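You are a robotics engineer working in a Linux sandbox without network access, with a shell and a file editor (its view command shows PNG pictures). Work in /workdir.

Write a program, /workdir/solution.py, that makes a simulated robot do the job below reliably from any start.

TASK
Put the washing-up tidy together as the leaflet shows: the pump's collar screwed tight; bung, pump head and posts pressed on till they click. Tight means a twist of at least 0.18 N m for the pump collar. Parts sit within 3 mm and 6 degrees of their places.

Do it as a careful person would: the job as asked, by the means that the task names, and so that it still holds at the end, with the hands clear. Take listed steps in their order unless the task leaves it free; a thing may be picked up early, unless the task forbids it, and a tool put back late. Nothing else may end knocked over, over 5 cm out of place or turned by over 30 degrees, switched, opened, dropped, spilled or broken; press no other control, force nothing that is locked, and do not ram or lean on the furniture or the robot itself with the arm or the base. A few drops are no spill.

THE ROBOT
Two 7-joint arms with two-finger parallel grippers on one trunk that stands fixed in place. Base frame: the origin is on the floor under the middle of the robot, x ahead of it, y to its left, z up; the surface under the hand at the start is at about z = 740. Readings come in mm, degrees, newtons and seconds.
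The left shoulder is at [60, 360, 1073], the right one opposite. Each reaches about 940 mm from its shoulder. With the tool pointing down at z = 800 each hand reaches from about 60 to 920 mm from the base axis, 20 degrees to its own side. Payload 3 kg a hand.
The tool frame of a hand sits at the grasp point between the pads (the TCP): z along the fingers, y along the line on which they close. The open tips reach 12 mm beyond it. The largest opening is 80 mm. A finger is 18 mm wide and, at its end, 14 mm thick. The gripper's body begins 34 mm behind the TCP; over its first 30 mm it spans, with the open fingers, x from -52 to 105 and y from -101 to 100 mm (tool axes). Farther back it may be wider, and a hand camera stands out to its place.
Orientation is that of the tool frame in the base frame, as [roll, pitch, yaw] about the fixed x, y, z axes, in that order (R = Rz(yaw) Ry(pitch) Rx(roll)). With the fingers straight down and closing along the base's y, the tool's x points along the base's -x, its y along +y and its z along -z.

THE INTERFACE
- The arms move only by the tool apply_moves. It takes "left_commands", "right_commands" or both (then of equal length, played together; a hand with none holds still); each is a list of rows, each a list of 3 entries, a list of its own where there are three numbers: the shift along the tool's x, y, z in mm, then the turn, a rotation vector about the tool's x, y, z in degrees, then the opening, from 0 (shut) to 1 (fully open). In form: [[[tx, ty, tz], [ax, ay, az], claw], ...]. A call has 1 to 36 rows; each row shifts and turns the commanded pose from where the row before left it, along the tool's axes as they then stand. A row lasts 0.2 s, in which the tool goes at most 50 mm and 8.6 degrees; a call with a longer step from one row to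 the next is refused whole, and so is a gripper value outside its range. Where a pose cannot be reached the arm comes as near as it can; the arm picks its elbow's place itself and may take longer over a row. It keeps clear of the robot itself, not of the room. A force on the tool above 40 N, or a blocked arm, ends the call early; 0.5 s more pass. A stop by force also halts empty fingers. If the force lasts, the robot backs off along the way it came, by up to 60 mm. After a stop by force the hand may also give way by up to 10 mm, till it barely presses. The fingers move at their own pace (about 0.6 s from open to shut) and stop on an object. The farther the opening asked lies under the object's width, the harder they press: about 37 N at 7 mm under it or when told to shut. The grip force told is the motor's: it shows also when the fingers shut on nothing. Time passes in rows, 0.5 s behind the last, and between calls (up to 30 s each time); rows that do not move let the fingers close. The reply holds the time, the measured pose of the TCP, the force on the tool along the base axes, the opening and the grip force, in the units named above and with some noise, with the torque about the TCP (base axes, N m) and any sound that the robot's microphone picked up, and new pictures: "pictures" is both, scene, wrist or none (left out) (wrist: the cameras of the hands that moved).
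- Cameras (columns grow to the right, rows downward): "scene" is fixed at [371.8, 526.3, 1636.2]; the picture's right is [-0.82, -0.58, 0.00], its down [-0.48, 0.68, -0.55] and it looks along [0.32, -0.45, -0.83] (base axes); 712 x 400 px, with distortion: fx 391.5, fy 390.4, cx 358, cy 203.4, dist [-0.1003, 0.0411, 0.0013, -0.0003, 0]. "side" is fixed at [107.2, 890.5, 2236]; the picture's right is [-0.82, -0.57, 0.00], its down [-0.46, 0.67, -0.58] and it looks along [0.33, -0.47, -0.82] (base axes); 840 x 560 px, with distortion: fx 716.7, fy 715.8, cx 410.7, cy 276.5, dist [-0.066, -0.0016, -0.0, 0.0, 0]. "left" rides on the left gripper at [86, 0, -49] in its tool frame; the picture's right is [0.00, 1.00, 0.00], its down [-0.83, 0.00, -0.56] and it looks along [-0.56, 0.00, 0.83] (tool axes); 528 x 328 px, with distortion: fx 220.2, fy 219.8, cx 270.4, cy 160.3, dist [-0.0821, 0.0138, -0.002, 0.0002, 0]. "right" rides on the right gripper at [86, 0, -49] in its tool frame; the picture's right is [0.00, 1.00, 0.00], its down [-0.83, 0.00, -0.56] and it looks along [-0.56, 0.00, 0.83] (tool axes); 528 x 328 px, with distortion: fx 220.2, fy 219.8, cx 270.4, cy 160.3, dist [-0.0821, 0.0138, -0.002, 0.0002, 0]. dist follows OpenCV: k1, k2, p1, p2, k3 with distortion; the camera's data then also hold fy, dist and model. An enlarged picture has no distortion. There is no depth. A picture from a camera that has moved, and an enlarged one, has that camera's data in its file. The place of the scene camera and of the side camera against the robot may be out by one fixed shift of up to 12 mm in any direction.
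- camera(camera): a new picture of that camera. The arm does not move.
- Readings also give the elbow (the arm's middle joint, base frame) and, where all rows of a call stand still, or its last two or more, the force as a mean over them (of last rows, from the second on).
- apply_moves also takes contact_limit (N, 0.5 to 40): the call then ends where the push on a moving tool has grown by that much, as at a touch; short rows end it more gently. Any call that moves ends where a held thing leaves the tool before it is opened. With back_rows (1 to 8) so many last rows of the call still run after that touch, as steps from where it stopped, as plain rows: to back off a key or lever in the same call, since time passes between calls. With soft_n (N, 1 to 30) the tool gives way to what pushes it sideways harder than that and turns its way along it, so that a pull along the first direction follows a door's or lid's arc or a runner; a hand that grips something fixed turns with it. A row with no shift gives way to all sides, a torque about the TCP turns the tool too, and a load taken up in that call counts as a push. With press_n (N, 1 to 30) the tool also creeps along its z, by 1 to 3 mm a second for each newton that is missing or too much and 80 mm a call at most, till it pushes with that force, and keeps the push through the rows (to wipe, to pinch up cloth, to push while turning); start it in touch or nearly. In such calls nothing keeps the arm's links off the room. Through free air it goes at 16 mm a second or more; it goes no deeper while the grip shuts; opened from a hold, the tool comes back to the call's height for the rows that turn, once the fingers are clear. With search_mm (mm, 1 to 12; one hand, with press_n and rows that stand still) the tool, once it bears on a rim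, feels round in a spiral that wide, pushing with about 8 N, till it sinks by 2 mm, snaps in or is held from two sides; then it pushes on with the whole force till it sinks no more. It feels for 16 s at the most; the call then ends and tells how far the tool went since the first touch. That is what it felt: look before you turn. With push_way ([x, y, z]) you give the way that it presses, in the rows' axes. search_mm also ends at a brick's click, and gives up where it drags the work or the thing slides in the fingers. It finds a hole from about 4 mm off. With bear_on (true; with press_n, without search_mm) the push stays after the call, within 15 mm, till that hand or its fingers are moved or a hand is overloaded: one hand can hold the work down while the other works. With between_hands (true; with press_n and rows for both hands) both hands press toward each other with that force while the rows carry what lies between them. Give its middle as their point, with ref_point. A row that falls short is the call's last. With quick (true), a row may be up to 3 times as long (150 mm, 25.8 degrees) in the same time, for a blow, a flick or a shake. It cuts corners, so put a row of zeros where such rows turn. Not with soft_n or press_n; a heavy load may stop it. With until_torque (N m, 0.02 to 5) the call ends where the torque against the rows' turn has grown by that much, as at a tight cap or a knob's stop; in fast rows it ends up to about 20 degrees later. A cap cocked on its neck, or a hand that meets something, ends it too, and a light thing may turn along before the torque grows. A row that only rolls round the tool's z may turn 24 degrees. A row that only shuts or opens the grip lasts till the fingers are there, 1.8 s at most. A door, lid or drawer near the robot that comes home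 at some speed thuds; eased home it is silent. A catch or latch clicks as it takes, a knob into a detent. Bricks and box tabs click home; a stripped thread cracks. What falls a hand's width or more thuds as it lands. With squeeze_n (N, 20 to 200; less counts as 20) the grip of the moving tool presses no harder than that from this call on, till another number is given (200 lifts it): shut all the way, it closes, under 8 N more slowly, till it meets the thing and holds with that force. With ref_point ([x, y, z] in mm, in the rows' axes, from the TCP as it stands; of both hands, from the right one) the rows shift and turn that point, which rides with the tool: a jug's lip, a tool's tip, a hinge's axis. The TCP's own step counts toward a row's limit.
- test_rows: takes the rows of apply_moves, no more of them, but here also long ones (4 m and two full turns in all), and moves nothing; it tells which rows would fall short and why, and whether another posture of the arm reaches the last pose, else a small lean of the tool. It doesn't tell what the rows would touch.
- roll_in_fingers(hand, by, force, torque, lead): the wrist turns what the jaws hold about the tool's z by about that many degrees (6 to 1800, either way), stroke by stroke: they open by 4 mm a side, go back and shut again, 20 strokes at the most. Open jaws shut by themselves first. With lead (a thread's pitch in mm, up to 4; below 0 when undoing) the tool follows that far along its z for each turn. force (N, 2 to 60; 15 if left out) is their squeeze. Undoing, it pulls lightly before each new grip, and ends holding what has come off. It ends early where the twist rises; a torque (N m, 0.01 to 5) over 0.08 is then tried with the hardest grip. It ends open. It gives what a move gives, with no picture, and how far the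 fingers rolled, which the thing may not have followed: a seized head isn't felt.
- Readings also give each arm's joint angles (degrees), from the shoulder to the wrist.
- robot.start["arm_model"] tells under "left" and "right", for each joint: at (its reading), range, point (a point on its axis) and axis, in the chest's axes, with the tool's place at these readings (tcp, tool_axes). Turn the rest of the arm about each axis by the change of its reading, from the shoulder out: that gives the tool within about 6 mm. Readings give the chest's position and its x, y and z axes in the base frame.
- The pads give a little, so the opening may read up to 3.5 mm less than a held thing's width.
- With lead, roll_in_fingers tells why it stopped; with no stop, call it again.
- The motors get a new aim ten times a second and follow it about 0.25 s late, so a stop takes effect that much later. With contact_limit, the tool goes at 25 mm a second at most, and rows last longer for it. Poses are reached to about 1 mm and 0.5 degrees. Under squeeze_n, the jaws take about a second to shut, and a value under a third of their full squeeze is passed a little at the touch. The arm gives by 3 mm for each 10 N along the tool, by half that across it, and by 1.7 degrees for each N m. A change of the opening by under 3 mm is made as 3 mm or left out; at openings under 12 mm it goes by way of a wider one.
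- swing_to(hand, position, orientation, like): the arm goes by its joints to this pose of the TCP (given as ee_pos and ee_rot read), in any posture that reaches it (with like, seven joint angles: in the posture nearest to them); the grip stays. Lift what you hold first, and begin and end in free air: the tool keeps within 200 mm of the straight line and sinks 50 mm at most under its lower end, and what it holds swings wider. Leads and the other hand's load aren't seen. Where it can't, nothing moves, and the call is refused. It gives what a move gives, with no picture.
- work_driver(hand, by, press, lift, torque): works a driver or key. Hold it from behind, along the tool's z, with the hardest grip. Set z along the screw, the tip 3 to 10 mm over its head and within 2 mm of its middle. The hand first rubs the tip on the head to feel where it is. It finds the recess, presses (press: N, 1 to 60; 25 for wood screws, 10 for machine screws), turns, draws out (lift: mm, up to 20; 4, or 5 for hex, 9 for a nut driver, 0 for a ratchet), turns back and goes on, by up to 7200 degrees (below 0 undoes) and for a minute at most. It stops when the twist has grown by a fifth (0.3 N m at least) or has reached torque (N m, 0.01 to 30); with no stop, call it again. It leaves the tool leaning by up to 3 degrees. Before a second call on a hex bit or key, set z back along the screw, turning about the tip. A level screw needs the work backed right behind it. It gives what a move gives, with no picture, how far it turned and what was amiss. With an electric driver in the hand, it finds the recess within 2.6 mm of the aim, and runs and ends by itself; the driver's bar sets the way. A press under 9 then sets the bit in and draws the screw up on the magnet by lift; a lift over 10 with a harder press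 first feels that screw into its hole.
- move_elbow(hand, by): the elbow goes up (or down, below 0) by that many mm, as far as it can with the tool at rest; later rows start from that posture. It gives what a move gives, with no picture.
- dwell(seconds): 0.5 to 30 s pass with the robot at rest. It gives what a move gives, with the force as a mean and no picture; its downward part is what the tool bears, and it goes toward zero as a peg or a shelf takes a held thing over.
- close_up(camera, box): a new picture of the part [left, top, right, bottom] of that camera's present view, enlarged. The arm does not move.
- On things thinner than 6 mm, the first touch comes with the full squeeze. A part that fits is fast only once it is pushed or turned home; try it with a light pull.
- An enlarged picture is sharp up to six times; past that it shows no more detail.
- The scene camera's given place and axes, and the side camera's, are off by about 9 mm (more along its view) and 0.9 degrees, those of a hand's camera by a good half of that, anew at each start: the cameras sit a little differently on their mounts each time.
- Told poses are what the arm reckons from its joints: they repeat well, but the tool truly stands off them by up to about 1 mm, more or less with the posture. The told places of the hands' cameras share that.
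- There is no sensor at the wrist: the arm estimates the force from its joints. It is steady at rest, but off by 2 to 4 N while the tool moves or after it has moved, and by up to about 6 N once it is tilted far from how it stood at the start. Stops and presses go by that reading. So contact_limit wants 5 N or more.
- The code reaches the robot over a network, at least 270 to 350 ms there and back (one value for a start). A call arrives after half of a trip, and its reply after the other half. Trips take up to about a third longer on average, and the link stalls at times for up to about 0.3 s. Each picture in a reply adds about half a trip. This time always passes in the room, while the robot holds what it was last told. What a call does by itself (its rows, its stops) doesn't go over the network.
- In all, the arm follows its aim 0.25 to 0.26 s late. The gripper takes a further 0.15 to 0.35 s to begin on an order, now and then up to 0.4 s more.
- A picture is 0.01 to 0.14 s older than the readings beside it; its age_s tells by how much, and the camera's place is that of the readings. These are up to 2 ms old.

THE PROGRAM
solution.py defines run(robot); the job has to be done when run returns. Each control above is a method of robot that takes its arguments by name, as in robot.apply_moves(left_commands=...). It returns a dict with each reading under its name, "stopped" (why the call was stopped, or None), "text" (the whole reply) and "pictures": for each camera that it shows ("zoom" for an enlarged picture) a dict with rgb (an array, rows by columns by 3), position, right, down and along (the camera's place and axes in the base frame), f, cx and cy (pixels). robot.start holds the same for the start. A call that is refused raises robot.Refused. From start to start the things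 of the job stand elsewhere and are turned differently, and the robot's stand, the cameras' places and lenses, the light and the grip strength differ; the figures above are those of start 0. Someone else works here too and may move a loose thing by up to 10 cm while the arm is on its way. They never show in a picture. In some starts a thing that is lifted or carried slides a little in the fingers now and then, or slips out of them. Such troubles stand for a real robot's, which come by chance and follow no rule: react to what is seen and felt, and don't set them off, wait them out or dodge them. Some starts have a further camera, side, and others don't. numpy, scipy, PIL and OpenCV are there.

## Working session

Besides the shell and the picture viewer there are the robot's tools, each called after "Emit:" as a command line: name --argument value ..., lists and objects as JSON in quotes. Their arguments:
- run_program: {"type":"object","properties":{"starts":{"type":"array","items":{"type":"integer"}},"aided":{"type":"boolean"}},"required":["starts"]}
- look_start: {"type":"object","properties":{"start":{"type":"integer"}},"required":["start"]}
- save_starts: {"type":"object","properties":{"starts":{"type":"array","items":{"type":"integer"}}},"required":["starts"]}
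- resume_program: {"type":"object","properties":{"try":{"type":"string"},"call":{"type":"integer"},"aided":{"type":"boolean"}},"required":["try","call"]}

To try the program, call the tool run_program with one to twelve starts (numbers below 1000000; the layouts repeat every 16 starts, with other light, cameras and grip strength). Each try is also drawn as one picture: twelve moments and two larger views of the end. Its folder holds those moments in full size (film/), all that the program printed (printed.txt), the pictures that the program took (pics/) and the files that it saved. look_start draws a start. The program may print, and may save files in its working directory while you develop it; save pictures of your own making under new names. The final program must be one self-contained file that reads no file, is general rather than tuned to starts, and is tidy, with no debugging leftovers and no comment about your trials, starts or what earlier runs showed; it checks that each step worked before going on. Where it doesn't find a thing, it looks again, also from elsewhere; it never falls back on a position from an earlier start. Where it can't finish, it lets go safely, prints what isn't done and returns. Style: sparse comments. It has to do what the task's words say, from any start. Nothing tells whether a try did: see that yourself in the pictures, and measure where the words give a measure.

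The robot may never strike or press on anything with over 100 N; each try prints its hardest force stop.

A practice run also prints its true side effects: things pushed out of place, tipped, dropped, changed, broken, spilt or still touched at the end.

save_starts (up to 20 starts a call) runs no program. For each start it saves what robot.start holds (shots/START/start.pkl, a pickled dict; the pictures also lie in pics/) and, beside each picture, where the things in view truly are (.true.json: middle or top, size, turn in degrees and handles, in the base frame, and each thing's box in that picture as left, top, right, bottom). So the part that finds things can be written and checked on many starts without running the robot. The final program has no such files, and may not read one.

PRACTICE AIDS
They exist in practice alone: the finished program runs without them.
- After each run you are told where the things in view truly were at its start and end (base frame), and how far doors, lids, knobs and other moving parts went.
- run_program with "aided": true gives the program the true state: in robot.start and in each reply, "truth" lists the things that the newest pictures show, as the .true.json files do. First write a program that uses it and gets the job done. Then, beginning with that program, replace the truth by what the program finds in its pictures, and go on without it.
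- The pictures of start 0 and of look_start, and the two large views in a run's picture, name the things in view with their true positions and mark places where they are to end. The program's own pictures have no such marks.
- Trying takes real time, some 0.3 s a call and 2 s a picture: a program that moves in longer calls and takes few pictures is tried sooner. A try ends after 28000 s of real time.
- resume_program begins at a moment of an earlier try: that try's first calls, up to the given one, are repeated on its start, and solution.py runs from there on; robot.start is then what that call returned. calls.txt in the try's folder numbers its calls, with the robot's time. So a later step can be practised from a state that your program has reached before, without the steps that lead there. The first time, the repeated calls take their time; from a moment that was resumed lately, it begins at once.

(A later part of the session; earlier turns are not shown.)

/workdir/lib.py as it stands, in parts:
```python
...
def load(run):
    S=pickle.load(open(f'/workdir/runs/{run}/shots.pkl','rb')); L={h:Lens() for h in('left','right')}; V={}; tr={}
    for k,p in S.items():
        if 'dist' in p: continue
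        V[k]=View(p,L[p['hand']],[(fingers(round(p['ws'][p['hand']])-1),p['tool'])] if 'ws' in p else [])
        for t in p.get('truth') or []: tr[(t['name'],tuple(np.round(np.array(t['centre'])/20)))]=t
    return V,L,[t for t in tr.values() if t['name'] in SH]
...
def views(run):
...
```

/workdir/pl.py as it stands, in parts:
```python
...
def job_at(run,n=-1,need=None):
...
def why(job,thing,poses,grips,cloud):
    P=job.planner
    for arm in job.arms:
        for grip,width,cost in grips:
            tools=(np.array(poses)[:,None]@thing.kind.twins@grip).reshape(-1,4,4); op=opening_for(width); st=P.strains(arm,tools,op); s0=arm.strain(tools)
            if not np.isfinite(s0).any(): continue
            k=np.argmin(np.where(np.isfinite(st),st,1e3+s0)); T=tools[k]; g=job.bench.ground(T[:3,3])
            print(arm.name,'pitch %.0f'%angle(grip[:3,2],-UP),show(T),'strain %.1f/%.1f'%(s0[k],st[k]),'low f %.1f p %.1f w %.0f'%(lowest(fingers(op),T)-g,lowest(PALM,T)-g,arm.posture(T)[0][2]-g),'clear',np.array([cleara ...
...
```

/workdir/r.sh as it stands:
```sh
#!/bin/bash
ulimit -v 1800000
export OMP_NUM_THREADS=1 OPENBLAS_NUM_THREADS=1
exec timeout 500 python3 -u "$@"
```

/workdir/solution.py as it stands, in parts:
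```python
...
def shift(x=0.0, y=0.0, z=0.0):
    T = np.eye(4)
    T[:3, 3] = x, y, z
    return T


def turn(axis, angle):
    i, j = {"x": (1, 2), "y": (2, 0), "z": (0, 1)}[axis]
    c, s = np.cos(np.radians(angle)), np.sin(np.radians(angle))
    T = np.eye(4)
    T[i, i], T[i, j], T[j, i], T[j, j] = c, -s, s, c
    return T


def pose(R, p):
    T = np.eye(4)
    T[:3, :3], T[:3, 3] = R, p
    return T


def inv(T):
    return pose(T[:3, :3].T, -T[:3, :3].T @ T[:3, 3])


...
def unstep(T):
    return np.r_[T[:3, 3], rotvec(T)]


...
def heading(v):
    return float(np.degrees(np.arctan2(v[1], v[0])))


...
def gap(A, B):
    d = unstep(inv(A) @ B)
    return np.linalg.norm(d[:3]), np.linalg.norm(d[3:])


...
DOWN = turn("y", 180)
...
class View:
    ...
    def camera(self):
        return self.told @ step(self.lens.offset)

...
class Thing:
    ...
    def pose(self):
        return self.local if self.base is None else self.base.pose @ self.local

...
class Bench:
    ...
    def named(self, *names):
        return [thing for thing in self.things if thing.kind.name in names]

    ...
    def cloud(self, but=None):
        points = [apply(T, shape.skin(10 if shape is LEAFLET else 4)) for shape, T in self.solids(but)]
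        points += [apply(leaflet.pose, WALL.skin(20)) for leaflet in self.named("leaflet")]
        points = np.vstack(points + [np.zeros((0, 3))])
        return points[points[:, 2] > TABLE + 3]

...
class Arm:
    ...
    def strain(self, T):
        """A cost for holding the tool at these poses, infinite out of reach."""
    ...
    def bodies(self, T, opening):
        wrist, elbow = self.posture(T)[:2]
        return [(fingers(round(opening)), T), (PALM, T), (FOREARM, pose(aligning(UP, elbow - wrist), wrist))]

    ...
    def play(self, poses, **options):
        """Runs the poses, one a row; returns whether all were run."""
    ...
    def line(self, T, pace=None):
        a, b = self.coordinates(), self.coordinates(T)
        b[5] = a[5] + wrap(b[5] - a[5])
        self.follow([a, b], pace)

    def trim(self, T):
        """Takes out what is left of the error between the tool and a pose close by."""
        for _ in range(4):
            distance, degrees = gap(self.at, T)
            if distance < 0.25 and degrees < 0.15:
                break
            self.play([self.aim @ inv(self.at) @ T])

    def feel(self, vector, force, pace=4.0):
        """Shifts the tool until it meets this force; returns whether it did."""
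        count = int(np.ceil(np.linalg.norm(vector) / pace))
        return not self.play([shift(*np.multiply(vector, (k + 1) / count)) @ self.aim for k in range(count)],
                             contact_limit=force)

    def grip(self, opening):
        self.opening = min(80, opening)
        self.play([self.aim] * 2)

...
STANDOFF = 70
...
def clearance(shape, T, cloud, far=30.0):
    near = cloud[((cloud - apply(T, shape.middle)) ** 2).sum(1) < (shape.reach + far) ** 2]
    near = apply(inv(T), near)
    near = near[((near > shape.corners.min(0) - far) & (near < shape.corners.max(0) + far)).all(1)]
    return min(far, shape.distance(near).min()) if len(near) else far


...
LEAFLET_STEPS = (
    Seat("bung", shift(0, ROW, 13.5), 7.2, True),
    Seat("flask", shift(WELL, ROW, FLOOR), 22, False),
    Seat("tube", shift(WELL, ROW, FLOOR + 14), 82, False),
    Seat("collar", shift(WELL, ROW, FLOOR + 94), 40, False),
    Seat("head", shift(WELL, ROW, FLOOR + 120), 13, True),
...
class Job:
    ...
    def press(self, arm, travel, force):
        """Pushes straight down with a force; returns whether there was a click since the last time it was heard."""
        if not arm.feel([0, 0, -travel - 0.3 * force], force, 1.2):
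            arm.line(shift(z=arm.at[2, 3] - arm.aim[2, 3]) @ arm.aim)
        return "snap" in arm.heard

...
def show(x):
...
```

```bash
cd /workdir && ls runs | tail -8; cat l.sh s.sh sv.py debug.py; ./r.sh sv.py 034_start31 66 67 68 69 2>&1 | tail -3
```

```text
033_start28
033_start29
034_start28
034_start30
034_start31
034_start48
034_start53
034_start54
#!/bin/bash
# l.sh RUN from to : compact log between call numbers
awk -v a=$2 -v b=$3 '$1+0>=a && $1+0<=b' /workdir/runs/$1*/log.txt | grep -v -e ' twist ' -e 'fetch = ' -e 'bring = ' ${X:+-e "$X"} | sed 's/  */ /g; s/stopped in row [0-9]* ([a-z]* hand): the force on the tool changed.*/TOUCH/; s/^ //' | cut -c1-${4:-170}
#!/bin/bash
# brief summary of a run's logs
for d in /workdir/runs/$1*; do echo "== $(basename $d): $(tail -1 $d/printed.txt)"; grep -e TROUBLE -e Traceback -e thud -e crack -e 'left the tool' -e 'limit' -e ' cpu ' -e 'test_rows' -e 'sight = False' -e 'height = None' -e '0 None' $d/log.txt | sed 's/  */ /g' | cut -c1-${2:-150} | head -${3:-14}; echo "swings $(grep -c ' swing \[' $d/log.txt) pokes $(grep -c '~ apply 11' $d/log.txt) picks $(grep -c 'pick =' $d/log.txt)"; done
import sys,glob,cv2,numpy as np
d=glob.glob(f'/workdir/runs/{sys.argv[1]}*')[0]; ims=[cv2.imread(f'{d}/v{int(n):03d}.png') for n in sys.argv[2:]]
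ims=[i for i in ims if i is not None]; cols=2 if len(ims)<=4 else 3
if cols==3: ims=[cv2.resize(i,None,fx=.8,fy=.8,interpolation=cv2.INTER_AREA) for i in ims]
while len(ims)%cols: ims.append(ims[0]*0)
cv2.imwrite('/workdir/v/a.png',np.vstack([np.hstack(ims[i:i+cols]) for i in range(0,len(ims),cols)]))


# ---- development hooks
import pickle, time, traceback
np.set_printoptions(suppress=True, precision=1, linewidth=220)
LOG = open("log.txt", "w", buffering=1)
NM={'tidy base':'base','square soap flask':'flask','pump tube':'tube','sponge divider':'divider','brush holder':'cup','bamboo bar':'bar','pump collar':'collar','pump head':'head','drain bung':'bung','rail post':'post','pump insert':'pump tray','rail insert':'rail tray','tidy leaflet':'leaflet'}
D = dict(n=0, depth=0, truth=[], clock=0, views=0, job=None)
def log(*a): print("%4d %4.0f %s" % (D["n"], D["clock"], "  " * D["depth"]) + " ".join(str(x) for x in a), file=LOG)
def show(x):
    if isinstance(x, np.ndarray) and x.shape == (4, 4): return "<%.1f %.1f %.1f t%.1f y%.1f>" % (*x[:3, 3], min(angle(x[:3, 2], UP), angle(x[:3, 2], -UP)), heading(x[:, 0]))
    if isinstance(x, Thing): return x.kind.name + show(x.pose)
    if isinstance(x, (Arm, Kind, Seat)): return x.name
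    if isinstance(x, Move): return "Move(%.1f %s w%.0f %s -> %s)" % (x.cost, x.arm.name, x.width, show(x.take), show(x.put))
    if isinstance(x, View): return "v%d" % x.n
    if isinstance(x, (float, np.floating)): return "%.2f" % x
    if isinstance(x, (tuple, list)): return "(" + " ".join(show(y) for y in x[:4]) + ")"
    if isinstance(x, np.ndarray): return str(x) if x.size < 7 else "arr"
    return str(x) if isinstance(x, (int, str, bool, np.bool_, type(None))) else "."
def err(kind, T):
    m = apply(T, kind.shape.middle); c = [np.array(t["centre"]) - m for t in D["truth"] if NM.get(t["name"]) == kind.name]
    ts = [t for t in D["truth"] if NM.get(t["name"]) == kind.name]
    if not c: return ""
    k = int(np.argmin(np.linalg.norm(c, axis=1)))
    return "truth-est %s tilt %s dyaw %.1f" % (c[k], ts[k]["tilt"], wrap(ts[k]["yaw"] - heading(T[:, 0]), 360 / kind.fold))
class Spy:
    def __init__(s, robot): s.r, s.start, s.Refused = robot, robot.start, robot.Refused
    def __getattr__(s, name):
        def call(**kw):
            r = getattr(s.r, name)(**kw); D["n"] += 1; D["clock"] = r.get("clock", D["clock"])
            if r.get("truth"): D["truth"] = r["truth"]
            h = "left" if "left_commands" in kw or kw.get("hand") == "left" else "right"
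            if name == "swing_to": log("swing", D.get("j" + h), r[h + "_joint angles"])
            if "left_elbow" in r:
                for a in ("left", "right"): D["j" + a] = r[a + "_joint angles"]
            if name == "test_rows":
                if "every row" not in r["text"]: log("test_rows", r["text"][:300].replace("\n", " "))
            elif name == "apply_moves" and D.get("screw") and r[h + "_gripper_force"] > 5: log("twist", r[h + "_wrist_torque"][2], r[h + "_ee_rot"][2], r[h + "_force"])
            elif name != "close_up" and (r.get("stopped") or r.get("heard") or "contact_limit" in kw or name != "apply_moves"):
                log("~", name[:5], kw.get("contact_limit", ""), np.array(r[h + "_ee_pos"]), "F", r[h + "_force"], "T", r[h + "_wrist_torque"][2], "w", r[h + "_grip_width"], r.get("heard") or "", r.get("fingers rolled") or "", (r.get("stopped") or "")[:70])
            return r
        return call
def trace(cls, name, after=None, enter=True):
    f = getattr(cls, name)
    def g(self, *a, **k):
        t0 = time.process_time()
        if name in ("screw", "height"): D["screw"] = name == "screw"
        if enter: log(name, *[show(x) for x in a])
        D["depth"] += 1
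        try: r = f(self, *a, **k)
        finally: D["depth"] -= 1
        dt = time.process_time() - t0
        if r is not None or after or not enter: log(name, "=", show(r), after(self, r, *a) if after else "", "[%.0fs]" % dt if dt > 2 else "")
        return r
    setattr(cls, name, g)
def draw(view, items, tag):
    im = cv2.resize(view.rgb[:, :, ::-1], None, fx=1.5, fy=1.5, interpolation=cv2.INTER_CUBIC)
    for sh, T in items:
        _, uv, _ = view.outline(sh, T, [i for i in items if i[1] is not T], 700)
        for u in np.round((uv + .5) * 1.5 - .5).astype(int): im[u[1], u[0]] = (255, 0, 255)
    im = im[::-1, ::-1].copy(); cv2.putText(im, "v%d %s" % (view.n, tag), (3, 14), 0, .5, (0, 255, 255), 1)
    cv2.imwrite("v%03d.png" % view.n, im)
_vinit = View.__init__
def vinit(self, picture, lens, screens):
    _vinit(self, picture, lens, screens); D["views"] += 1; self.n = D["views"]; D["view"] = self
    job = D["job"]; arm = [a for a in job.arms if a.lens is lens][0]
    pickle.dump(dict(jpg=cv2.imencode(".png", self.rgb)[1], pic={k: v for k, v in picture.items() if k != "rgb"}, hand=arm.name, offset=lens.offset, wood=lens.wood, at=arm.at, width=arm.width,
                     load=arm.load and arm.load.kind.name, held=arm.held, things=[(t.kind.name, t.pose) for t in job.bench.things], truth=D["truth"]), VIEWS); VIEWS.flush()
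VIEWS = open("views.pkl", "wb")
View.__init__ = vinit
def after_sight(job, r, view, thing, *a): draw(view, job.bench.solids(), "sight " + thing.kind.name); return show(thing) + " " + err(thing.kind, thing.pose)
def after_inspect(job, r, arm, *a):
    draw(r, job.bench.solids(), "held")
    return "%s held %s m %.2f %s" % (show(arm.load), unstep(inv(D["held"]) @ arm.held), r.match(arm.load.kind.shape, arm.load.pose, job.bench.solids(arm.load))[0], err(arm.load.kind, arm.load.pose))
def after_height(job, r, index): thing = job.fitted[index]; draw(D["view"], job.bench.solids(), "height"); return show(thing) + " m %.2f " % D["view"].match(thing.kind.shape, thing.pose, job.bench.solids(thing))[0] + err(thing.kind, thing.pose)
def after_pick(job, r, thing, move): D["held"] = move.arm.held; return "w %.1f j %s" % (move.arm.width, np.round(move.arm.joints).astype(int))
def after_survey(job, r):
    return "\n" + "\n".join("            " + show(t) for t in job.bench.things) + "\n            " + " ".join(str(a.lens.offset) for a in job.arms)
trace(Job, "sight", after_sight, False); trace(Job, "inspect", after_inspect, False); trace(Job, "height", after_height, False); trace(Job, "pick", after_pick); trace(Job, "survey", after_survey)
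for n in "fetch seek set_down insert press poke_home screw fit_part centre_base calibrate bring secure".split(): trace(Job, n)
trace(Job, "recalibrate", lambda job, r: " ".join(str(np.round(a.lens.offset, 2).tolist()) for a in job.arms) + err(job.base.kind, job.base.pose))
trace(Planner, "fitting", None, False); trace(Bench, "search", lambda b, r, scan, kind, *a: kind.name, False)
_refit = Bench.refit
def refit(self, views, kind, T, reach, but=None, *a, **k):
    r = _refit(self, views, kind, T, reach, but, *a, **k)
    if not k: log("refit", kind.name, "%.2f/%.2f" % r[1:], "moved", unstep(inv(T) @ r[0]))
    return r
Bench.refit = refit
_tinit = Trouble.__init__
def tinit(self, text): Exception.__init__(self, text); log("TROUBLE", text)
Trouble.__init__ = tinit
def run(robot):
    D["job"] = job = Job(Spy(robot))
    try: job.run()
    except Exception: log(traceback.format_exc()); raise
    finally: log("cpu %.0f" % time.process_time())
```

View /workdir/v/a.png

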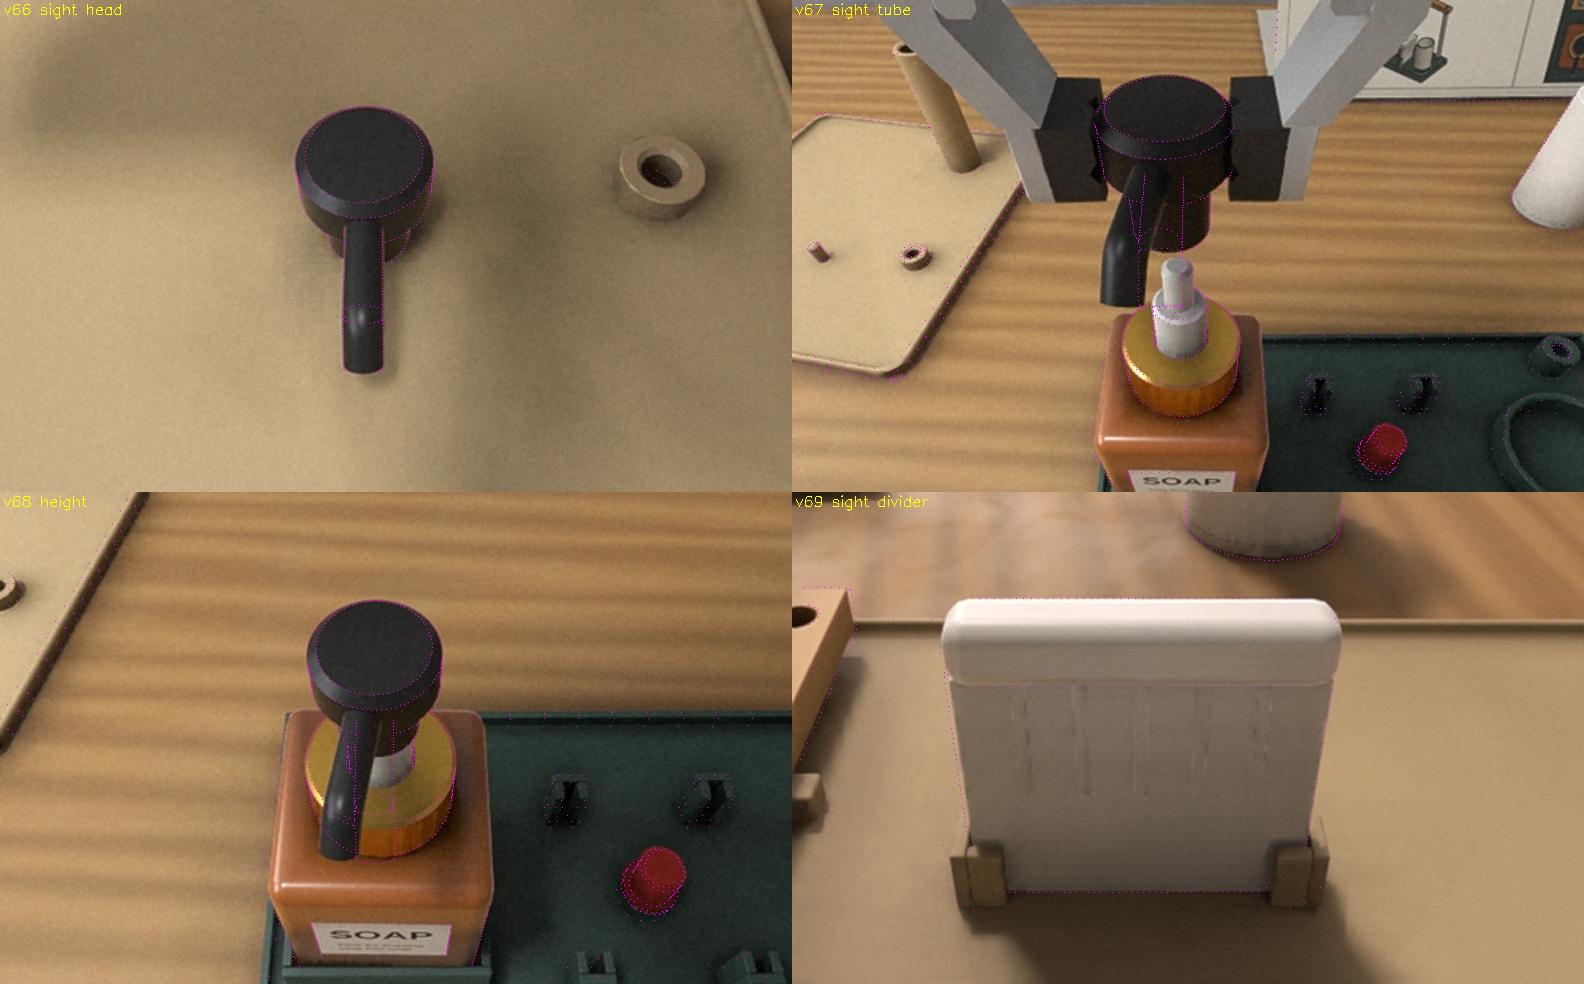

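```bash
cd /workdir && grep -n -e 'head' runs/034_start31/log.txt | sed 's/  */ /g' | cut -c1-200 | tail -20
```

```text
16: 58 70 search = (0.93 <622.9 452.2 745.0 t0.0 y-101.5>) head 
33: head<622.9 452.2 745.0 t0.0 y-101.5>
204: 310 626 fetch head
206: 310 626 pick head<622.9 452.2 745.0 t0.0 y-101.5> Move(0.1 left w26 <622.9 452.2 768.0 t0.0 y168.5> -> <477.5 208.9 873.0 t0.0 y-89.9>)
207: 313 632 refit head 0.83/0.67 moved [-0.4 0.4 -0. -0. -0. -0. ]
208: 313 632 sight = True head<623.3 452.5 745.0 t0.0 y-101.5> truth-est [ 0.4 -0. 0. ] tilt 0 dyaw -0.5 
213: 322 647 insert left head
216: 325 652 inspect = v67 head<477.7 209.6 899.3 t0.2 y-90.0> held [-0. 0. -0. 0. -0. -0.] m 0.43 truth-est [0.2 2.4 0.7] tilt 1 dyaw -10.0 
226: 337 671 height = -0.12 head<477.7 208.9 872.9 t0.0 y-89.4> m 0.60 truth-est [0.3 2.2 0.1] tilt 0 dyaw -9.6 
```

```bash
cd /workdir && X='~ apply' ./l.sh 034_start31 310 420 200; sed -n 330,340p runs/034_start31/calls.txt | cut -c1-200; cat x.py | head -60; cat build.sh
```

```text
310 626 height = 1.09 collar<478.1 209.0 839.1 t0.1 y30.0> m 0.82 truth-est [-0.1 0. -1.1] tilt 0 dyaw 3.0 
310 626 fit_part = True [5s]
310 626 fit_part 4
310 626 fetch head
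310 626 fitting = (Move(0.1 left w26 <622.9 452.2 768.0 t0.0 y168.5> -> <477.5 208.9 873.0 t0.0 y-89.9>) True) 
310 626 pick head<622.9 452.2 745.0 t0.0 y-101.5> Move(0.1 left w26 <622.9 452.2 768.0 t0.0 y168.5> -> <477.5 208.9 873.0 t0.0 y-89.9>)
313 632 refit head 0.83/0.67 moved [-0.4 0.4 -0. -0. -0. -0. ]
313 632 sight = True head<623.3 452.5 745.0 t0.0 y-101.5> truth-est [ 0.4 -0. 0. ] tilt 0 dyaw -0.5 
322 647 pick = None w 24.7 j [ -2 31 -7 122 7 27 -26] 
322 647 insert left head
322 647 bring left (<477.5 208.9 873.0 t0.0 y-89.9>) 25
325 652 inspect = v67 head<477.7 209.6 899.3 t0.2 y-90.0> held [-0. 0. -0. 0. -0. -0.] m 0.43 truth-est [0.2 2.4 0.7] tilt 1 dyaw -10.0 
325 652 refit tube 0.79/0.61 moved [ 0. 0.2 -0. 0. -0. -0. ]
325 652 sight = True tube<477.7 208.9 767.0 t0.1 y-134.8> truth-est [0.3 0.2 0. ] tilt 0 dyaw -3.2 
332 663 press left 2.70 28
334 668 press = True 
334 668 insert = True 
336 671 secure 4
337 671 height = -0.12 head<477.7 208.9 872.9 t0.0 y-89.4> m 0.60 truth-est [0.3 2.2 0.1] tilt 0 dyaw -9.6 
337 671 fit_part = True 
337 671 fit_part 5
337 671 fetch divider
337 671 fitting = (Move(24.9 left w62 <597.3 -271.9 801.0 t39.0 y80.7> -> <659.3 107.9 741.9 t86.0 y60.0>) False) [2s]
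337 671 fitting = (Move(7.3 right w62 <609.3 -203.5 800.0 t20.0 y-99.5> -> <478.0 145.4 753.0 t0.0 y-89.9>) True) 
337 671 pick divider<609.3 -203.5 745.0 t0.0 y-99.5> Move(7.3 right w62 <609.3 -203.5 800.0 t20.0 y-99.5> -> <478.0 145.4 753.0 t0.0 y-89.9>)
342 685 refit divider 0.70/0.57 moved [-0.1 -1. -0. -0. 0. 0.4]
342 685 sight = True divider<608.3 -203.2 745.0 t0.0 y-99.1> truth-est [0.7 0.2 0.6] tilt 0 dyaw -0.9 
351 700 pick = None w 61.6 j [-15 29 29 128 16 20 -86] 
351 700 insert right divider
351 700 bring right (<478.0 145.4 753.0 t0.0 y-89.9>) 36
354 706 inspect = v70 divider<478.0 145.0 788.8 t0.2 y-90.3> held [-0.2 0. -0.4 -0. -0.1 -0.1] m 0.81 truth-est [ 0.1 -0.1 0.8] tilt 0 dyaw 0.3 
354 706 refit base 0.62/0.64 moved [-0.1 0.5 0. 0. 0. 0.2]
354 706 sight = True base<490.6 120.5 740.0 t0.0 y-89.7> truth-est [-0.6 0.5 -0.5] tilt 0 dyaw -0.3 
361 716 insert = True 
363 720 secure 5
364 720 height = 0.44 divider<478.5 145.6 753.4 t0.8 y-89.6> m 0.69 truth-est [0.4 0.9 0.2] tilt 0 dyaw -0.4 
364 720 fit_part = True [5s]
364 720 fit_part 6
364 720 fetch divider
364 720 fitting = (Move(19.9 left w12 <577.8 -279.3 804.0 t30.0 y-9.3> -> <478.7 95.5 753.0 t0.0 y90.3>) True) [2s]
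364 720 pick divider<595.6 -282.2 745.0 t0.0 y-99.3> Move(19.9 left w12 <577.8 -279.3 804.0 t30.0 y-9.3> -> <478.7 95.5 753.0 t0.0 y90.3>)
369 736 refit divider 0.88/0.94 moved [ 0.3 -0.9 0. 0. 0. -0.2]
369 736 sight = True divider<594.7 -282.4 745.0 t0.0 y-99.4> truth-est [0.3 0.4 0.6] tilt 0 dyaw -0.6 
378 751 pick = None w 11.4 j [ 49 61 6 66 -43 38 -107] 
378 751 insert left divider
378 751 bring left (<478.7 95.5 753.0 t0.0 y-89.7>) 36
378 751 TROUBLE the divider cannot be put down as it is held
378 751 fit_part 6
378 751 insert left divider
378 751 bring left (<478.7 95.5 753.0 t0.0 y-89.7>) 36
378 751 TROUBLE the divider cannot be put down as it is held
378 751 fit_part 6
378 751 insert left divider
378 751 bring left (<478.7 95.5 753.0 t0.0 y-89.7>) 36
378 751 TROUBLE the divider cannot be put down as it is held
378 751 fit_part 6
378 751 fetch divider
378 751 set_down left (<643.7 135.0 741.9 t86.0 y0.0> <647.9 119.3 741.9 t86.0 y30.0> <659.3 107.9 741.9 t86.0 y60.0> <675.0 103.7 741.9 t86.0 y90.0>)
378 751 bring left (<643.7 135.0 741.9 t86.0 y0.0> <647.9 119.3 741.9 t86.0 y30.0> <659.3 107.9 741.9 t86.0 y60.0> <675.0 103.7 741.9 t86.0 y90.0>) 24
378 751 TROUBLE the divider cannot be put down as it is held
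378 751 set_down left (<675.0 135.0 740.0 t0.0 y-99.4> <675.0 135.0 740.0 t0.0 y-54.4> <675.0 135.0 740.0 t0.0 y-9.4> <675.0 135.0 740.0 t0.0 y35.6>)
378 751 bring left (<675.0 135.0 740.0 t0.0 y-99.4> <675.0 135.0 740.0 t0.0 y-54.4> <675.0 135.0 740.0 t0.0 y-9.4> <675.0 135.0 740.0 t0.0 y35.6>) 24
381 759 inspect = v73 divider<676.0 136.0 763.3 t0.1 y-9.6> held [-0.3 1.1 0.2 0.2 -0. 0.2] m 0.97 truth-est [-0.1 -0. 1.3] tilt 1 dyaw -0.4 
386 768 refit divider 0.90/0.88 moved [-0.5 -0.1 -0. -0. 0. 0.2]
386 768 sight = True divider<675.6 135.3 740.1 t0.2 y-9.4> truth-est [ 0.4 -0.2 0.5] tilt 0 dyaw -0.6 
386 768 fitting = (Move(4.4 right w62 <675.6 135.1 795.1 t9.9 y-9.4> -> <478.7 95.5 753.0 t0.0 y-89.7>) True) 
386 768 pick divider<675.6 135.3 740.1 t0.2 y-9.4> Move(4.4 right w62 <675.6 135.1 795.1 t9.9 y-9.4> -> <478.7 95.5 753.0 t0.0 y-89.7>)
392 783 refit divider 0.74/0.41 moved [ 0.5 0.3 -0. -0. 0. -0.2]
392 783 sight = True divider<676.1 135.5 740.1 t0.2 y-9.6> truth-est [-0.2 -0.4 0.5] tilt 0 dyaw -0.4 
401 799 pick = None w 60.8 j [ 26 63 23 62 -34 54 -115] 
401 799 insert right divider
401 799 bring right (<478.7 95.5 753.0 t0.0 y-89.7>) 36
404 807 TROUBLE the right arm fell short of its aim
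404 807 fit_part 6
404 807 insert right divider
404 807 bring right (<478.7 95.5 753.0 t0.0 y-89.7>) 36
406 810 TROUBLE the right arm fell short of its aim
406 810 fit_part 6
406 810 insert right divider
406 810 bring right (<478.7 95.5 753.0 t0.0 y-89.7>) 36
409 815 TROUBLE the right arm fell short of its aim
409 815 fit_part 6
409 815 fetch divider
409 815 set_down right (<643.7 135.0 741.9 t86.0 y0.0> <647.9 119.3 741.9 t86.0 y30.0> <659.3 107.9 741.9 t86.0 y60.0> <675.0 103.7 741.9 t86.0 y90.0>)
409 815 bring right (<643.7 135.0 741.9 t86.0 y0.0> <647.9 119.3 741.9 t86.0 y30.0> <659.3 107.9 741.9 t86.0 y60.0> <675.0 103.7 741.9 t86.0 y90.0>) 24
409 815 TROUBLE the divider cannot be put down as it is held
409 815 set_down right (<675.0 135.0 740.1 t0.2 y-89.6> <675.0 135.0 740.1 t0.2 y-44.6> <675.0 135.0 740.1 t0.2 y0.4> <675.0 135.0 740.1 t0.2 y45.4>)
409 815 bring right (<675.0 135.0 740.1 t0.2 y-89.6> <675.0 135.0 740.1 t0.2 y-44.6> <675.0 135.0 740.1 t0.2 y0.4> <675.0 135.0 740.1 t0.2 y45.4>) 24
413 821 inspect = v76 divider<451.4 -73.5 746.8 t1.8 y-134.8> held [ -2.4 0.3 -16.3 0.3 1.8 0.1] m 0.78 truth-est [-0.5 0. 0.8] tilt 1 dyaw -0.2 
418 829 refit divider 0.68/0.42 moved [ 0.2 0.6 -0. 0. -0. 0.1]
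418 829 sight = True divider<450.1 -75.2 740.2 t0.5 y-134.6> truth-est [-0.9 0.1 0.4] tilt 0 dyaw -0.4 
418 829 fitting = (Move(1.6 right w62 <449.7 -75.0 795.2 t9.8 y-134.7> -> <478.7 95.5 753.0 t0.0 y-89.7>) True) 
418 829 pick divider<450.1 -75.2 740.2 t0.5 y-134.6> Move(1.6 right w62 <449.7 -75.0 795.2 t9.8 y-134.7> -> <478.7 95.5 753.0 t0.0 y-89.7>)
330 658.8 s apply_moves
331 659.9 s apply_moves
332 663.1 s apply_moves
333 665.9 s apply_moves
334 667.5 s apply_moves
335 669.2 s apply_moves
336 671.4 s apply_moves
337 671.7 s close_up
338 676.4 s test_rows
339 679.2 s apply_moves
340 679.6 s test_rows

def run(robot):
    job = Job(robot); arm = job.arms[1]; arm.opening = 0
    try: job.park(job.arms[0])
    except Trouble: pass
    def bar():
        r = robot.camera(camera="right"); t = [t for t in r["truth"] if t["name"] == "bamboo bar"][0]; print(t["centre"], t["tilt"], t["yaw"]); return t
    c = np.array([584, -176, 0.]); way = turn("z", 199)[:3, 0]
    arm.follow([arm.coordinates(), arm.coordinates(shift(*c[:2], 1000) @ turn("z", 19) @ DOWN)])
    for off in (10, 7, 4, 1):
        T = shift(*(c + way * off)[:2], 758 + 12.3 + 4) @ turn("z", 19) @ DOWN
        arm.line(shift(z=30) @ T); arm.line(T); arm.trim(T)
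        print("off", off, arm.feel([0, 0, -8], 6, 1), arm.at[:3, 3])
        arm.play([shift(z=-2.5) @ arm.aim] * 2); print(arm.feel(way * 7, 25, 2), arm.at[:3, 3]); bar(); print(arm.feel(way * 10 - UP * 2, 25, 2), arm.at[:3, 3]); bar()
        arm.line(shift(z=50) @ arm.aim); t = bar(); c = np.array(t["centre"])
        if t["tilt"] != 90: break
#!/bin/bash
cd /workdir
if [ "$1" = final ]; then cat src/[a-z]_*.py > solution.py; else cat src/[a-z]_*.py debug.py $1 > solution.py; fi
python3 -m py_compile solution.py && wc -l solution.py; rm -rf __pycache__
```

```bash
cd /workdir && ./l.sh 034_start31 392 413 220; cat pl.py; ./r.sh sv.py 034_start31 74 75 76 77
```

```text
392 783 refit divider 0.74/0.41 moved [ 0.5 0.3 -0. -0. 0. -0.2]
392 783 sight = True divider<676.1 135.5 740.1 t0.2 y-9.6> truth-est [-0.2 -0.4 0.5] tilt 0 dyaw -0.4 
394 788 ~ apply 9 [671.9 135.9 822.9] F [-0.1, 1.9, 0.1] T -0.05 w 75.6 
399 794 ~ apply 9 [675.9 135.1 795.2] F [-2.0, 0.9, -0.4] T -0.05 w 75.6 
401 799 pick = None w 60.8 j [ 26 63 23 62 -34 54 -115] 
401 799 insert right divider
401 799 bring right (<478.7 95.5 753.0 t0.0 y-89.7>) 36
404 807 TROUBLE the right arm fell short of its aim
404 807 fit_part 6
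404 807 insert right divider
404 807 bring right (<478.7 95.5 753.0 t0.0 y-89.7>) 36
406 810 TROUBLE the right arm fell short of its aim
406 810 fit_part 6
406 810 insert right divider
406 810 bring right (<478.7 95.5 753.0 t0.0 y-89.7>) 36
409 815 TROUBLE the right arm fell short of its aim
409 815 fit_part 6
409 815 fetch divider
409 815 set_down right (<643.7 135.0 741.9 t86.0 y0.0> <647.9 119.3 741.9 t86.0 y30.0> <659.3 107.9 741.9 t86.0 y60.0> <675.0 103.7 741.9 t86.0 y90.0>)
409 815 bring right (<643.7 135.0 741.9 t86.0 y0.0> <647.9 119.3 741.9 t86.0 y30.0> <659.3 107.9 741.9 t86.0 y60.0> <675.0 103.7 741.9 t86.0 y90.0>) 24
409 815 TROUBLE the divider cannot be put down as it is held
409 815 set_down right (<675.0 135.0 740.1 t0.2 y-89.6> <675.0 135.0 740.1 t0.2 y-44.6> <675.0 135.0 740.1 t0.2 y0.4> <675.0 135.0 740.1 t0.2 y45.4>)
409 815 bring right (<675.0 135.0 740.1 t0.2 y-89.6> <675.0 135.0 740.1 t0.2 y-44.6> <675.0 135.0 740.1 t0.2 y0.4> <675.0 135.0 740.1 t0.2 y45.4>) 24
413 821 inspect = v76 divider<451.4 -73.5 746.8 t1.8 y-134.8> held [ -2.4 0.3 -16.3 0.3 1.8 0.1] m 0.78 truth-est [-0.5 0. 0.8] tilt 1 dyaw -0.2 
from lib import *
import types,sys
exec(open('debug.py').read().split('def show')[1].join(['def show','']).split('def err')[0])
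def job_at(run,n=-1,need=None):
    f=open(glob.glob(f'/workdir/runs/{run}*')[0]+'/views.pkl','rb'); ds=[]
    while True:
        try: d=pickle.load(f); d.pop('jpg'); ds.append(d)
        except EOFError: break
    d=ds[n if n<0 else n-1]
    if need: d=[d for d in ds if any(k==need for k,T in d['things'])][-1]
    job=Job(types.SimpleNamespace(start=pickle.load(open('shots/0/start.pkl','rb'))))
    job.bench.things=[Thing(KINDS[k],T) for k,T in d['things']]; job.bench.sides=np.array([[-1,0,340],[1,0,-1100],[0,1,-600],[0,-1,-520.]]); job.base=job.bench.named('base')[0]
    return job
def why(job,thing,poses,grips,cloud):
    P=job.planner
    for arm in job.arms:
        for grip,width,cost in grips:
            tools=(np.array(poses)[:,None]@thing.kind.twins@grip).reshape(-1,4,4); op=opening_for(width); st=P.strains(arm,tools,op); s0=arm.strain(tools)
            if not np.isfinite(s0).any(): continue
            k=np.argmin(np.where(np.isfinite(st),st,1e3+s0)); T=tools[k]; g=job.bench.ground(T[:3,3])
            print(arm.name,'pitch %.0f'%angle(grip[:3,2],-UP),show(T),'strain %.1f/%.1f'%(s0[k],st[k]),'low f %.1f p %.1f w %.0f'%(lowest(fingers(op),T)-g,lowest(PALM,T)-g,arm.posture(T)[0][2]-g),'clear',np.array([clearance(*b,cloud) for b in arm.bodies(T,op)]),'crowd %.1f'%P.crowding(arm,T,op,cloud))
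if __name__=='__main__':
    for run in sys.argv[1:]:
        job=job_at(run,need='bung'); b=job.bench.named('bung')[0]; print(run,show(b))
        why(job,b,[b.pose],b.kind.grips,job.bench.cloud())
```

View /workdir/v/a.png

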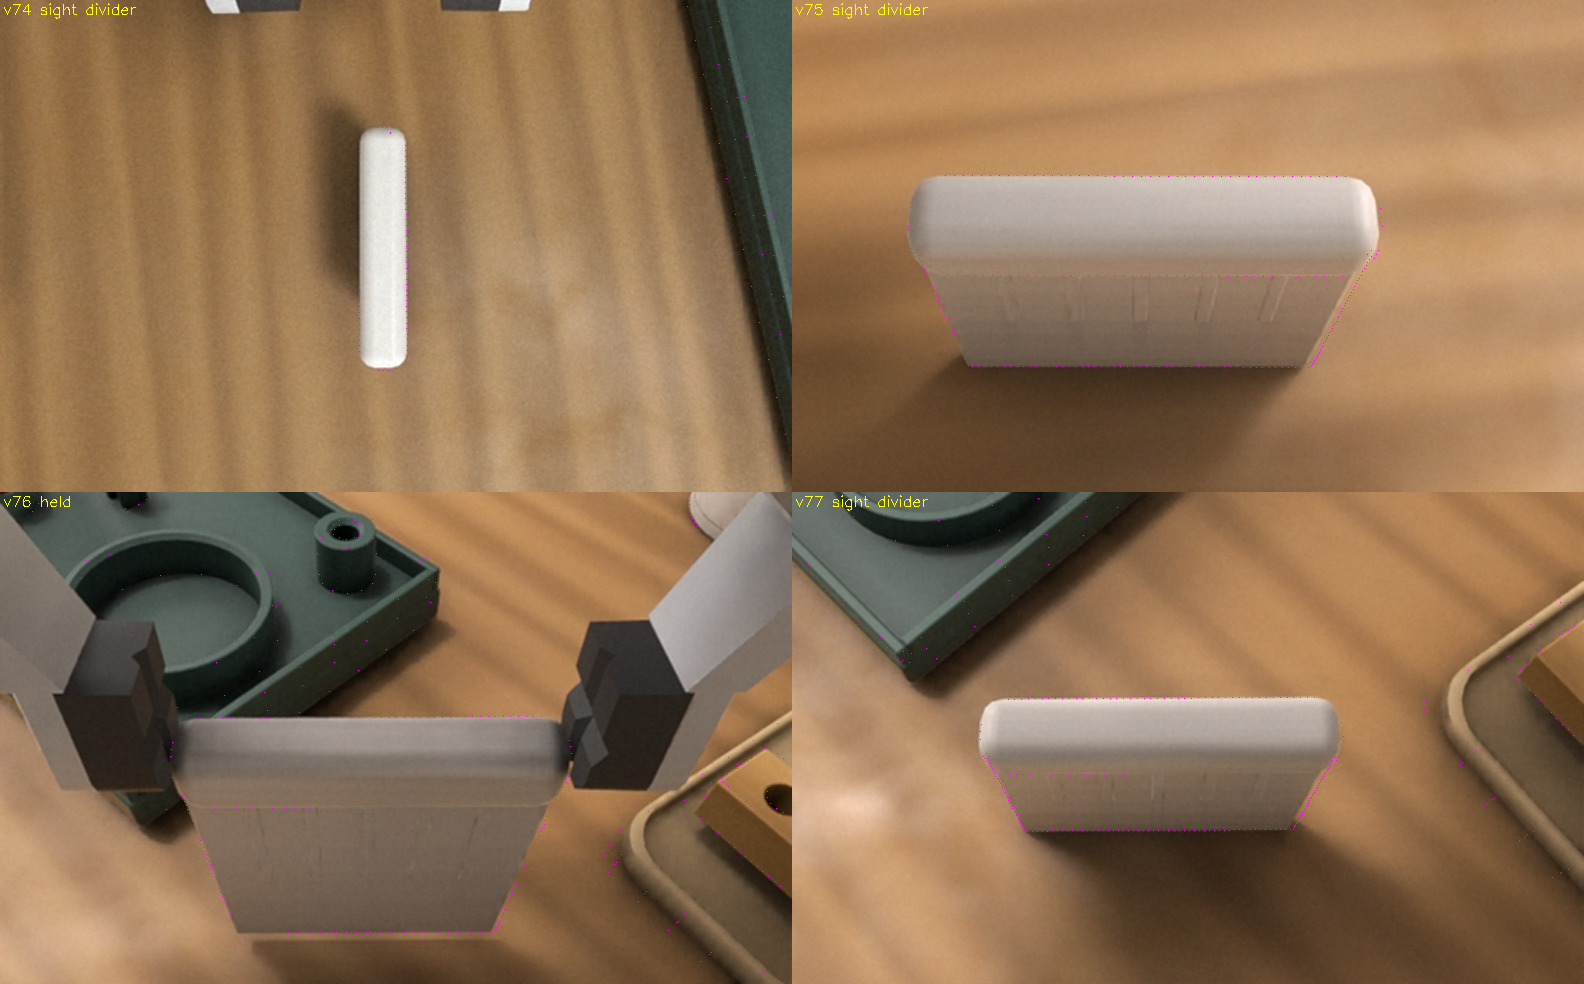

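```bash
cd /workdir && cat > t1.py <<'EOF'
from pl import *
job=job_at('034_start31',73)
f=open(glob.glob('/workdir/runs/034_start31*')[0]+'/views.pkl','rb'); ds=[]
while True:
    try: ds.append(pickle.load(f))
    except EOFError: break
d=ds[72]; print(d['hand'],d['load'],d['width'])
div=[t for t in job.bench.named('divider')]
for t in div: print(show(t))
thing=min(div,key=lambda t:np.linalg.norm(t.pose[:3,3]-[676,136,763]))
goal=job.base.pose@LEAFLET_STEPS[6].place
held=d['held']; print(unstep(held))
why(job,thing,[goal],[(inv(held),11.4,0)],job.bench.cloud(thing))
arm=job.arms[0]
for T in goal@thing.kind.twins@inv(held):
    T=shift(z=1)@T
    ways = [T @ shift(z=-d) for d in (0, 10, 25, 45, STANDOFF)]
    ways += [shift(z=d) @ P for P, rises in ((T, (15, 45, 90)), (ways[-1], (40, 100))) for d in rises]
    print(arm.strain(T[None]),[np.round([clearance(*b,job.bench.cloud(thing)) for b in arm.bodies(P,25)],1).tolist() for P in ways])
EOF
./r.sh t1.py
cat > x.py <<'EOF'

def run(robot):
    job = Job(robot); arm = job.arms[0]
    def head():
        r = robot.camera(camera="left")
        for t in r["truth"]:
            if t["name"] in ("pump head", "pump tube", "pump collar", "square soap flask", "tidy base"): print("   ", t["name"], t["centre"], t["tilt"], t["yaw"])
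    head()
    T = shift(478, 209, 873 + 23) @ turn("z", 180 - 10) @ DOWN
    print(arm.at, T)
    if gap(arm.at, T)[1] > 90: T = T @ turn("z", 180)
    arm.opening = 40
    arm.line(shift(z=40) @ T); arm.line(T); arm.trim(T); arm.grip(0); print(arm.width)
    for k in range(4):
        arm.play([turn("z", 0) @ arm.aim @ turn("z", -2.5 * (j + 1) / 3) for j in range(3)]); print(k, arm.twist, heading(arm.at[:, 0]), arm.stopped, arm.heard); head()
    arm.grip(40); arm.line(shift(z=60) @ arm.aim); head()
EOF
cat src/[a-z]_*.py x.py > solution.py
```

```text
left divider 11.4
divider<594.7 -282.4 745.0 t0.0 y-99.4>
divider<478.5 145.6 753.0 t0.8 y-89.6>
[-13.94   0.4   59.8  110.28 110.37  29.1 ]
left pitch 30 <496.4 95.5 811.8 t29.9 y-179.8> strain 1.8/1.8 low f 43.3 p 68.7 w 280 clear [21.42  3.38 30.  ] crowd inf
right pitch 30 <496.4 95.5 811.8 t29.9 y-179.8> strain 2.1/2.1 low f 43.3 p 68.7 w 276 clear [21.42  3.38 30.  ] crowd inf
[inf] [[22.7, 4.1, 30.0], [30.0, 8.1, 30.0], [30.0, 8.1, 30.0], [30.0, 9.9, 30.0], [30.0, 29.4, 30.0], [30.0, 7.6, 30.0], [30.0, 7.5, 30.0], [30.0, 30.0, 30.0], [30.0, 30.0, 30.0], [30.0, 30.0, 30.0]]
[1.85] [[22.3, 3.3, 30.0], [30.0, 10.1, 30.0], [30.0, 22.5, 30.0], [30.0, 28.8, 30.0], [30.0, 30.0, 30.0], [30.0, 11.8, 30.0], [30.0, 8.9, 30.0], [30.0, 30.0, 30.0], [30.0, 30.0, 30.0], [30.0, 30.0, 30.0]]
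```

Emit:
resume_program --try "034_start31" --call 336 --aided true

```text
start 31: the program ran to its end; ended at 693 s after 19 calls; force stops 0; side effects: none; picture: runs/035_start31/film.png
truly, at the start (base frame, mm): tidy base middle [596.0, 146.0, 758.0], turned -71.0 degrees; square soap flask middle [742.0, 485.0, 793.0], turned -102.0 degrees; pump tube middle [727.0, 386.0, 809.0], turned -102.0 degrees; sponge divider middle [609.0, -203.0, 777.0], turned -100.0 degrees; sponge divider middle [595.0, -282.0, 777.0], turned -100.0 degrees; brush holder middle [677.0, -54.0, 779.0], turned -86.0 degrees; bamboo bar middle [521.0, -229.0, 758.0], turned -100.0 degrees; pump collar middle [677.0, 499.0, 754.0], turned -153.0 degrees; pump head middle [611.0, 455.0, 759.0], turned -102.0 degrees; drain bung middle [627.0, 412.0, 754.0], turned -170.0 degrees; rail post middle [706.0, -291.0, 827.0], turned -100.0 degrees; rail post middle [696.0, -345.0, 827.0], turned -100.0 degrees; rail insert middle [617.0, -245.0, 749.0], turned -100.0 degrees; tidy leaflet middle [915.0, -75.0, 873.0], turned -90.0 degrees; pump insert middle [663.0, 450.0, 785.0], turned -102.0 degrees
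truly, at the end (base frame, mm): tidy base middle [490.0, 121.0, 758.0], turned -90.0 degrees; square soap flask middle [478.0, 209.0, 801.0], turned -89.0 degrees; pump tube middle [478.0, 209.0, 827.0], turned 119.0 degrees; sponge divider middle [609.0, -203.0, 777.0], turned -100.0 degrees; sponge divider middle [595.0, -282.0, 777.0], turned -100.0 degrees; brush holder middle [677.0, -54.0, 779.0], turned -86.0 degrees; bamboo bar middle [521.0, -229.0, 758.0], turned -100.0 degrees; pump collar middle [478.0, 209.0, 847.0], turned -144.0 degrees; pump head middle [465.0, 209.0, 887.0], turned -90.0 degrees; drain bung middle [478.0, 121.0, 767.0], turned -177.0 degrees; rail post middle [706.0, -291.0, 827.0], turned -100.0 degrees; rail post middle [696.0, -345.0, 827.0], turned -100.0 degrees; pump insert middle [663.0, 450.0, 785.0], turned -102.0 degrees
    tidy base [490.0, 121.0, 758.0] 0 -90.0
    square soap flask [478.0, 209.0, 801.0] 0 -91.0
    pump tube [478.0, 209.0, 827.0] 0 117.0
    pump collar [478.0, 209.0, 847.0] 0 -146.0
    pump head [465.0, 211.0, 887.0] 0 -99.0
[[-9.99996954e-01 -1.74837187e-03  1.74227688e-03  4.77800000e+02]
 [-1.74532571e-03  9.99996949e-01  1.74837187e-03  2.09100000e+02]
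 [-1.74532837e-03  1.74532571e-03 -9.99996954e-01  9.66400000e+02]
 [ 0.00000000e+00  0.00000000e+00  0.00000000e+00  1.00000000e+00]] [[ 9.84807753e-01 -1.73648178e-01 -1.20604166e-16  4.78000000e+02]
 [-1.73648178e-01 -9.84807753e-01  2.12657685e-17  2.09000000e+02]
 [-1.22464680e-16  0.00000000e+00 -1.00000000e+00  8.96000000e+02]
 [ 0.00000000e+00  0.00000000e+00  0.00000000e+00  1.00000000e+00]]
24.7
0 0.02 172.0  
    tidy base [490.0, 121.0, 758.0] 0 -90.0
    square soap flask [478.0, 209.0, 801.0] 0 -89.0
    pump tube [478.0, 209.0, 827.0] 0 119.0
    pump collar [478.0, 209.0, 847.0] 0 -144.0
    pump head [465.0, 211.0, 887.0] 0 -97.0
1 -0.04 174.9  pop
    tidy base [490.0, 121.0, 758.0] 0 -90.0
    square soap flask [478.0, 209.0, 801.0] 0 -89.0
    pump tube [478.0, 209.0, 827.0] 0 119.0
    pump collar [478.0, 209.0, 847.0] 0 -144.0
    pump head [465.0, 210.0, 887.0] 0 -94.0
2 -0.08 177.2  pop
    tidy base [490.0, 121.0, 758.0] 0 -90.0
    square soap flask [478.0, 209.0, 801.0] 0 -89.0
    pump tube [478.0, 209.0, 827.0] 0 119.0
    pump collar [478.0, 209.0, 847.0] 0 -144.0
    pump head [465.0, 210.0, 887.0] 0 -92.0
3 -0.04 179.6  pop
    tidy base [490.0, 121.0, 758.0] 0 -90.0
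    square soap flask [478.0, 209.0, 801.0] 0 -89.0
    pump tube [478.0, 209.0, 827.0] 0 119.0
    pump collar [478.0, 209.0, 847.0] 0 -144.0
    pump head [465.0, 209.0, 887.0] 0 -90.0
    tidy base [490.0, 121.0, 758.0] 0 -90.0
    square soap flask [478.0, 209.0, 801.0] 0 -89.0
    pump tube [478.0, 209.0, 827.0] 0 119.0
    pump collar [478.0, 209.0, 847.0] 0 -144.0
    pump head [465.0, 209.0, 887.0] 0 -90.0
```

```bash
cd /workdir && grep -l -e ' pop' runs/*/log.txt; grep -h -o -w -e pop -e snap -e thud -e crack -e click runs/0[23]*/log.txt | sort | uniq -c; cat > x.py <<'EOF'

def run(robot):
    job = Job(robot); arm = job.arms[0]
    def head():
        r = robot.camera(camera="left")
        print("   ", [(t["name"][5:], t["centre"], t["tilt"], t["yaw"]) for t in r["truth"] if t["name"] in ("pump head", "square soap flask")])
    T = shift(478, 209, 873 + 23) @ turn("z", 180 - 10) @ DOWN
    arm.opening = 40
    arm.line(shift(z=40) @ T); arm.line(T); arm.trim(T); arm.grip(0); print(arm.width)
    arm.line(arm.aim @ turn("z", -10)); print(arm.heard); head(); arm.heard = ""
    print("press", job.press(arm, 3, 28), arm.heard, arm.at[:3, 3]); head(); arm.heard = ""
    arm.line(shift(z=16) @ arm.aim, 5); print("lift", arm.heard, arm.at[:3, 3]); head(); arm.heard = ""
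    arm.feel([0, 0, -20], 11, 2); print("press", job.press(arm, 6, 28), arm.heard, arm.at[:3, 3]); head(); arm.heard = ""
    arm.grip(40); arm.line(shift(z=60) @ arm.aim); head(); print(arm.heard)
EOF
cat src/[a-z]_*.py x.py > solution.py
```

```text
     51 snap
      3 thud
```

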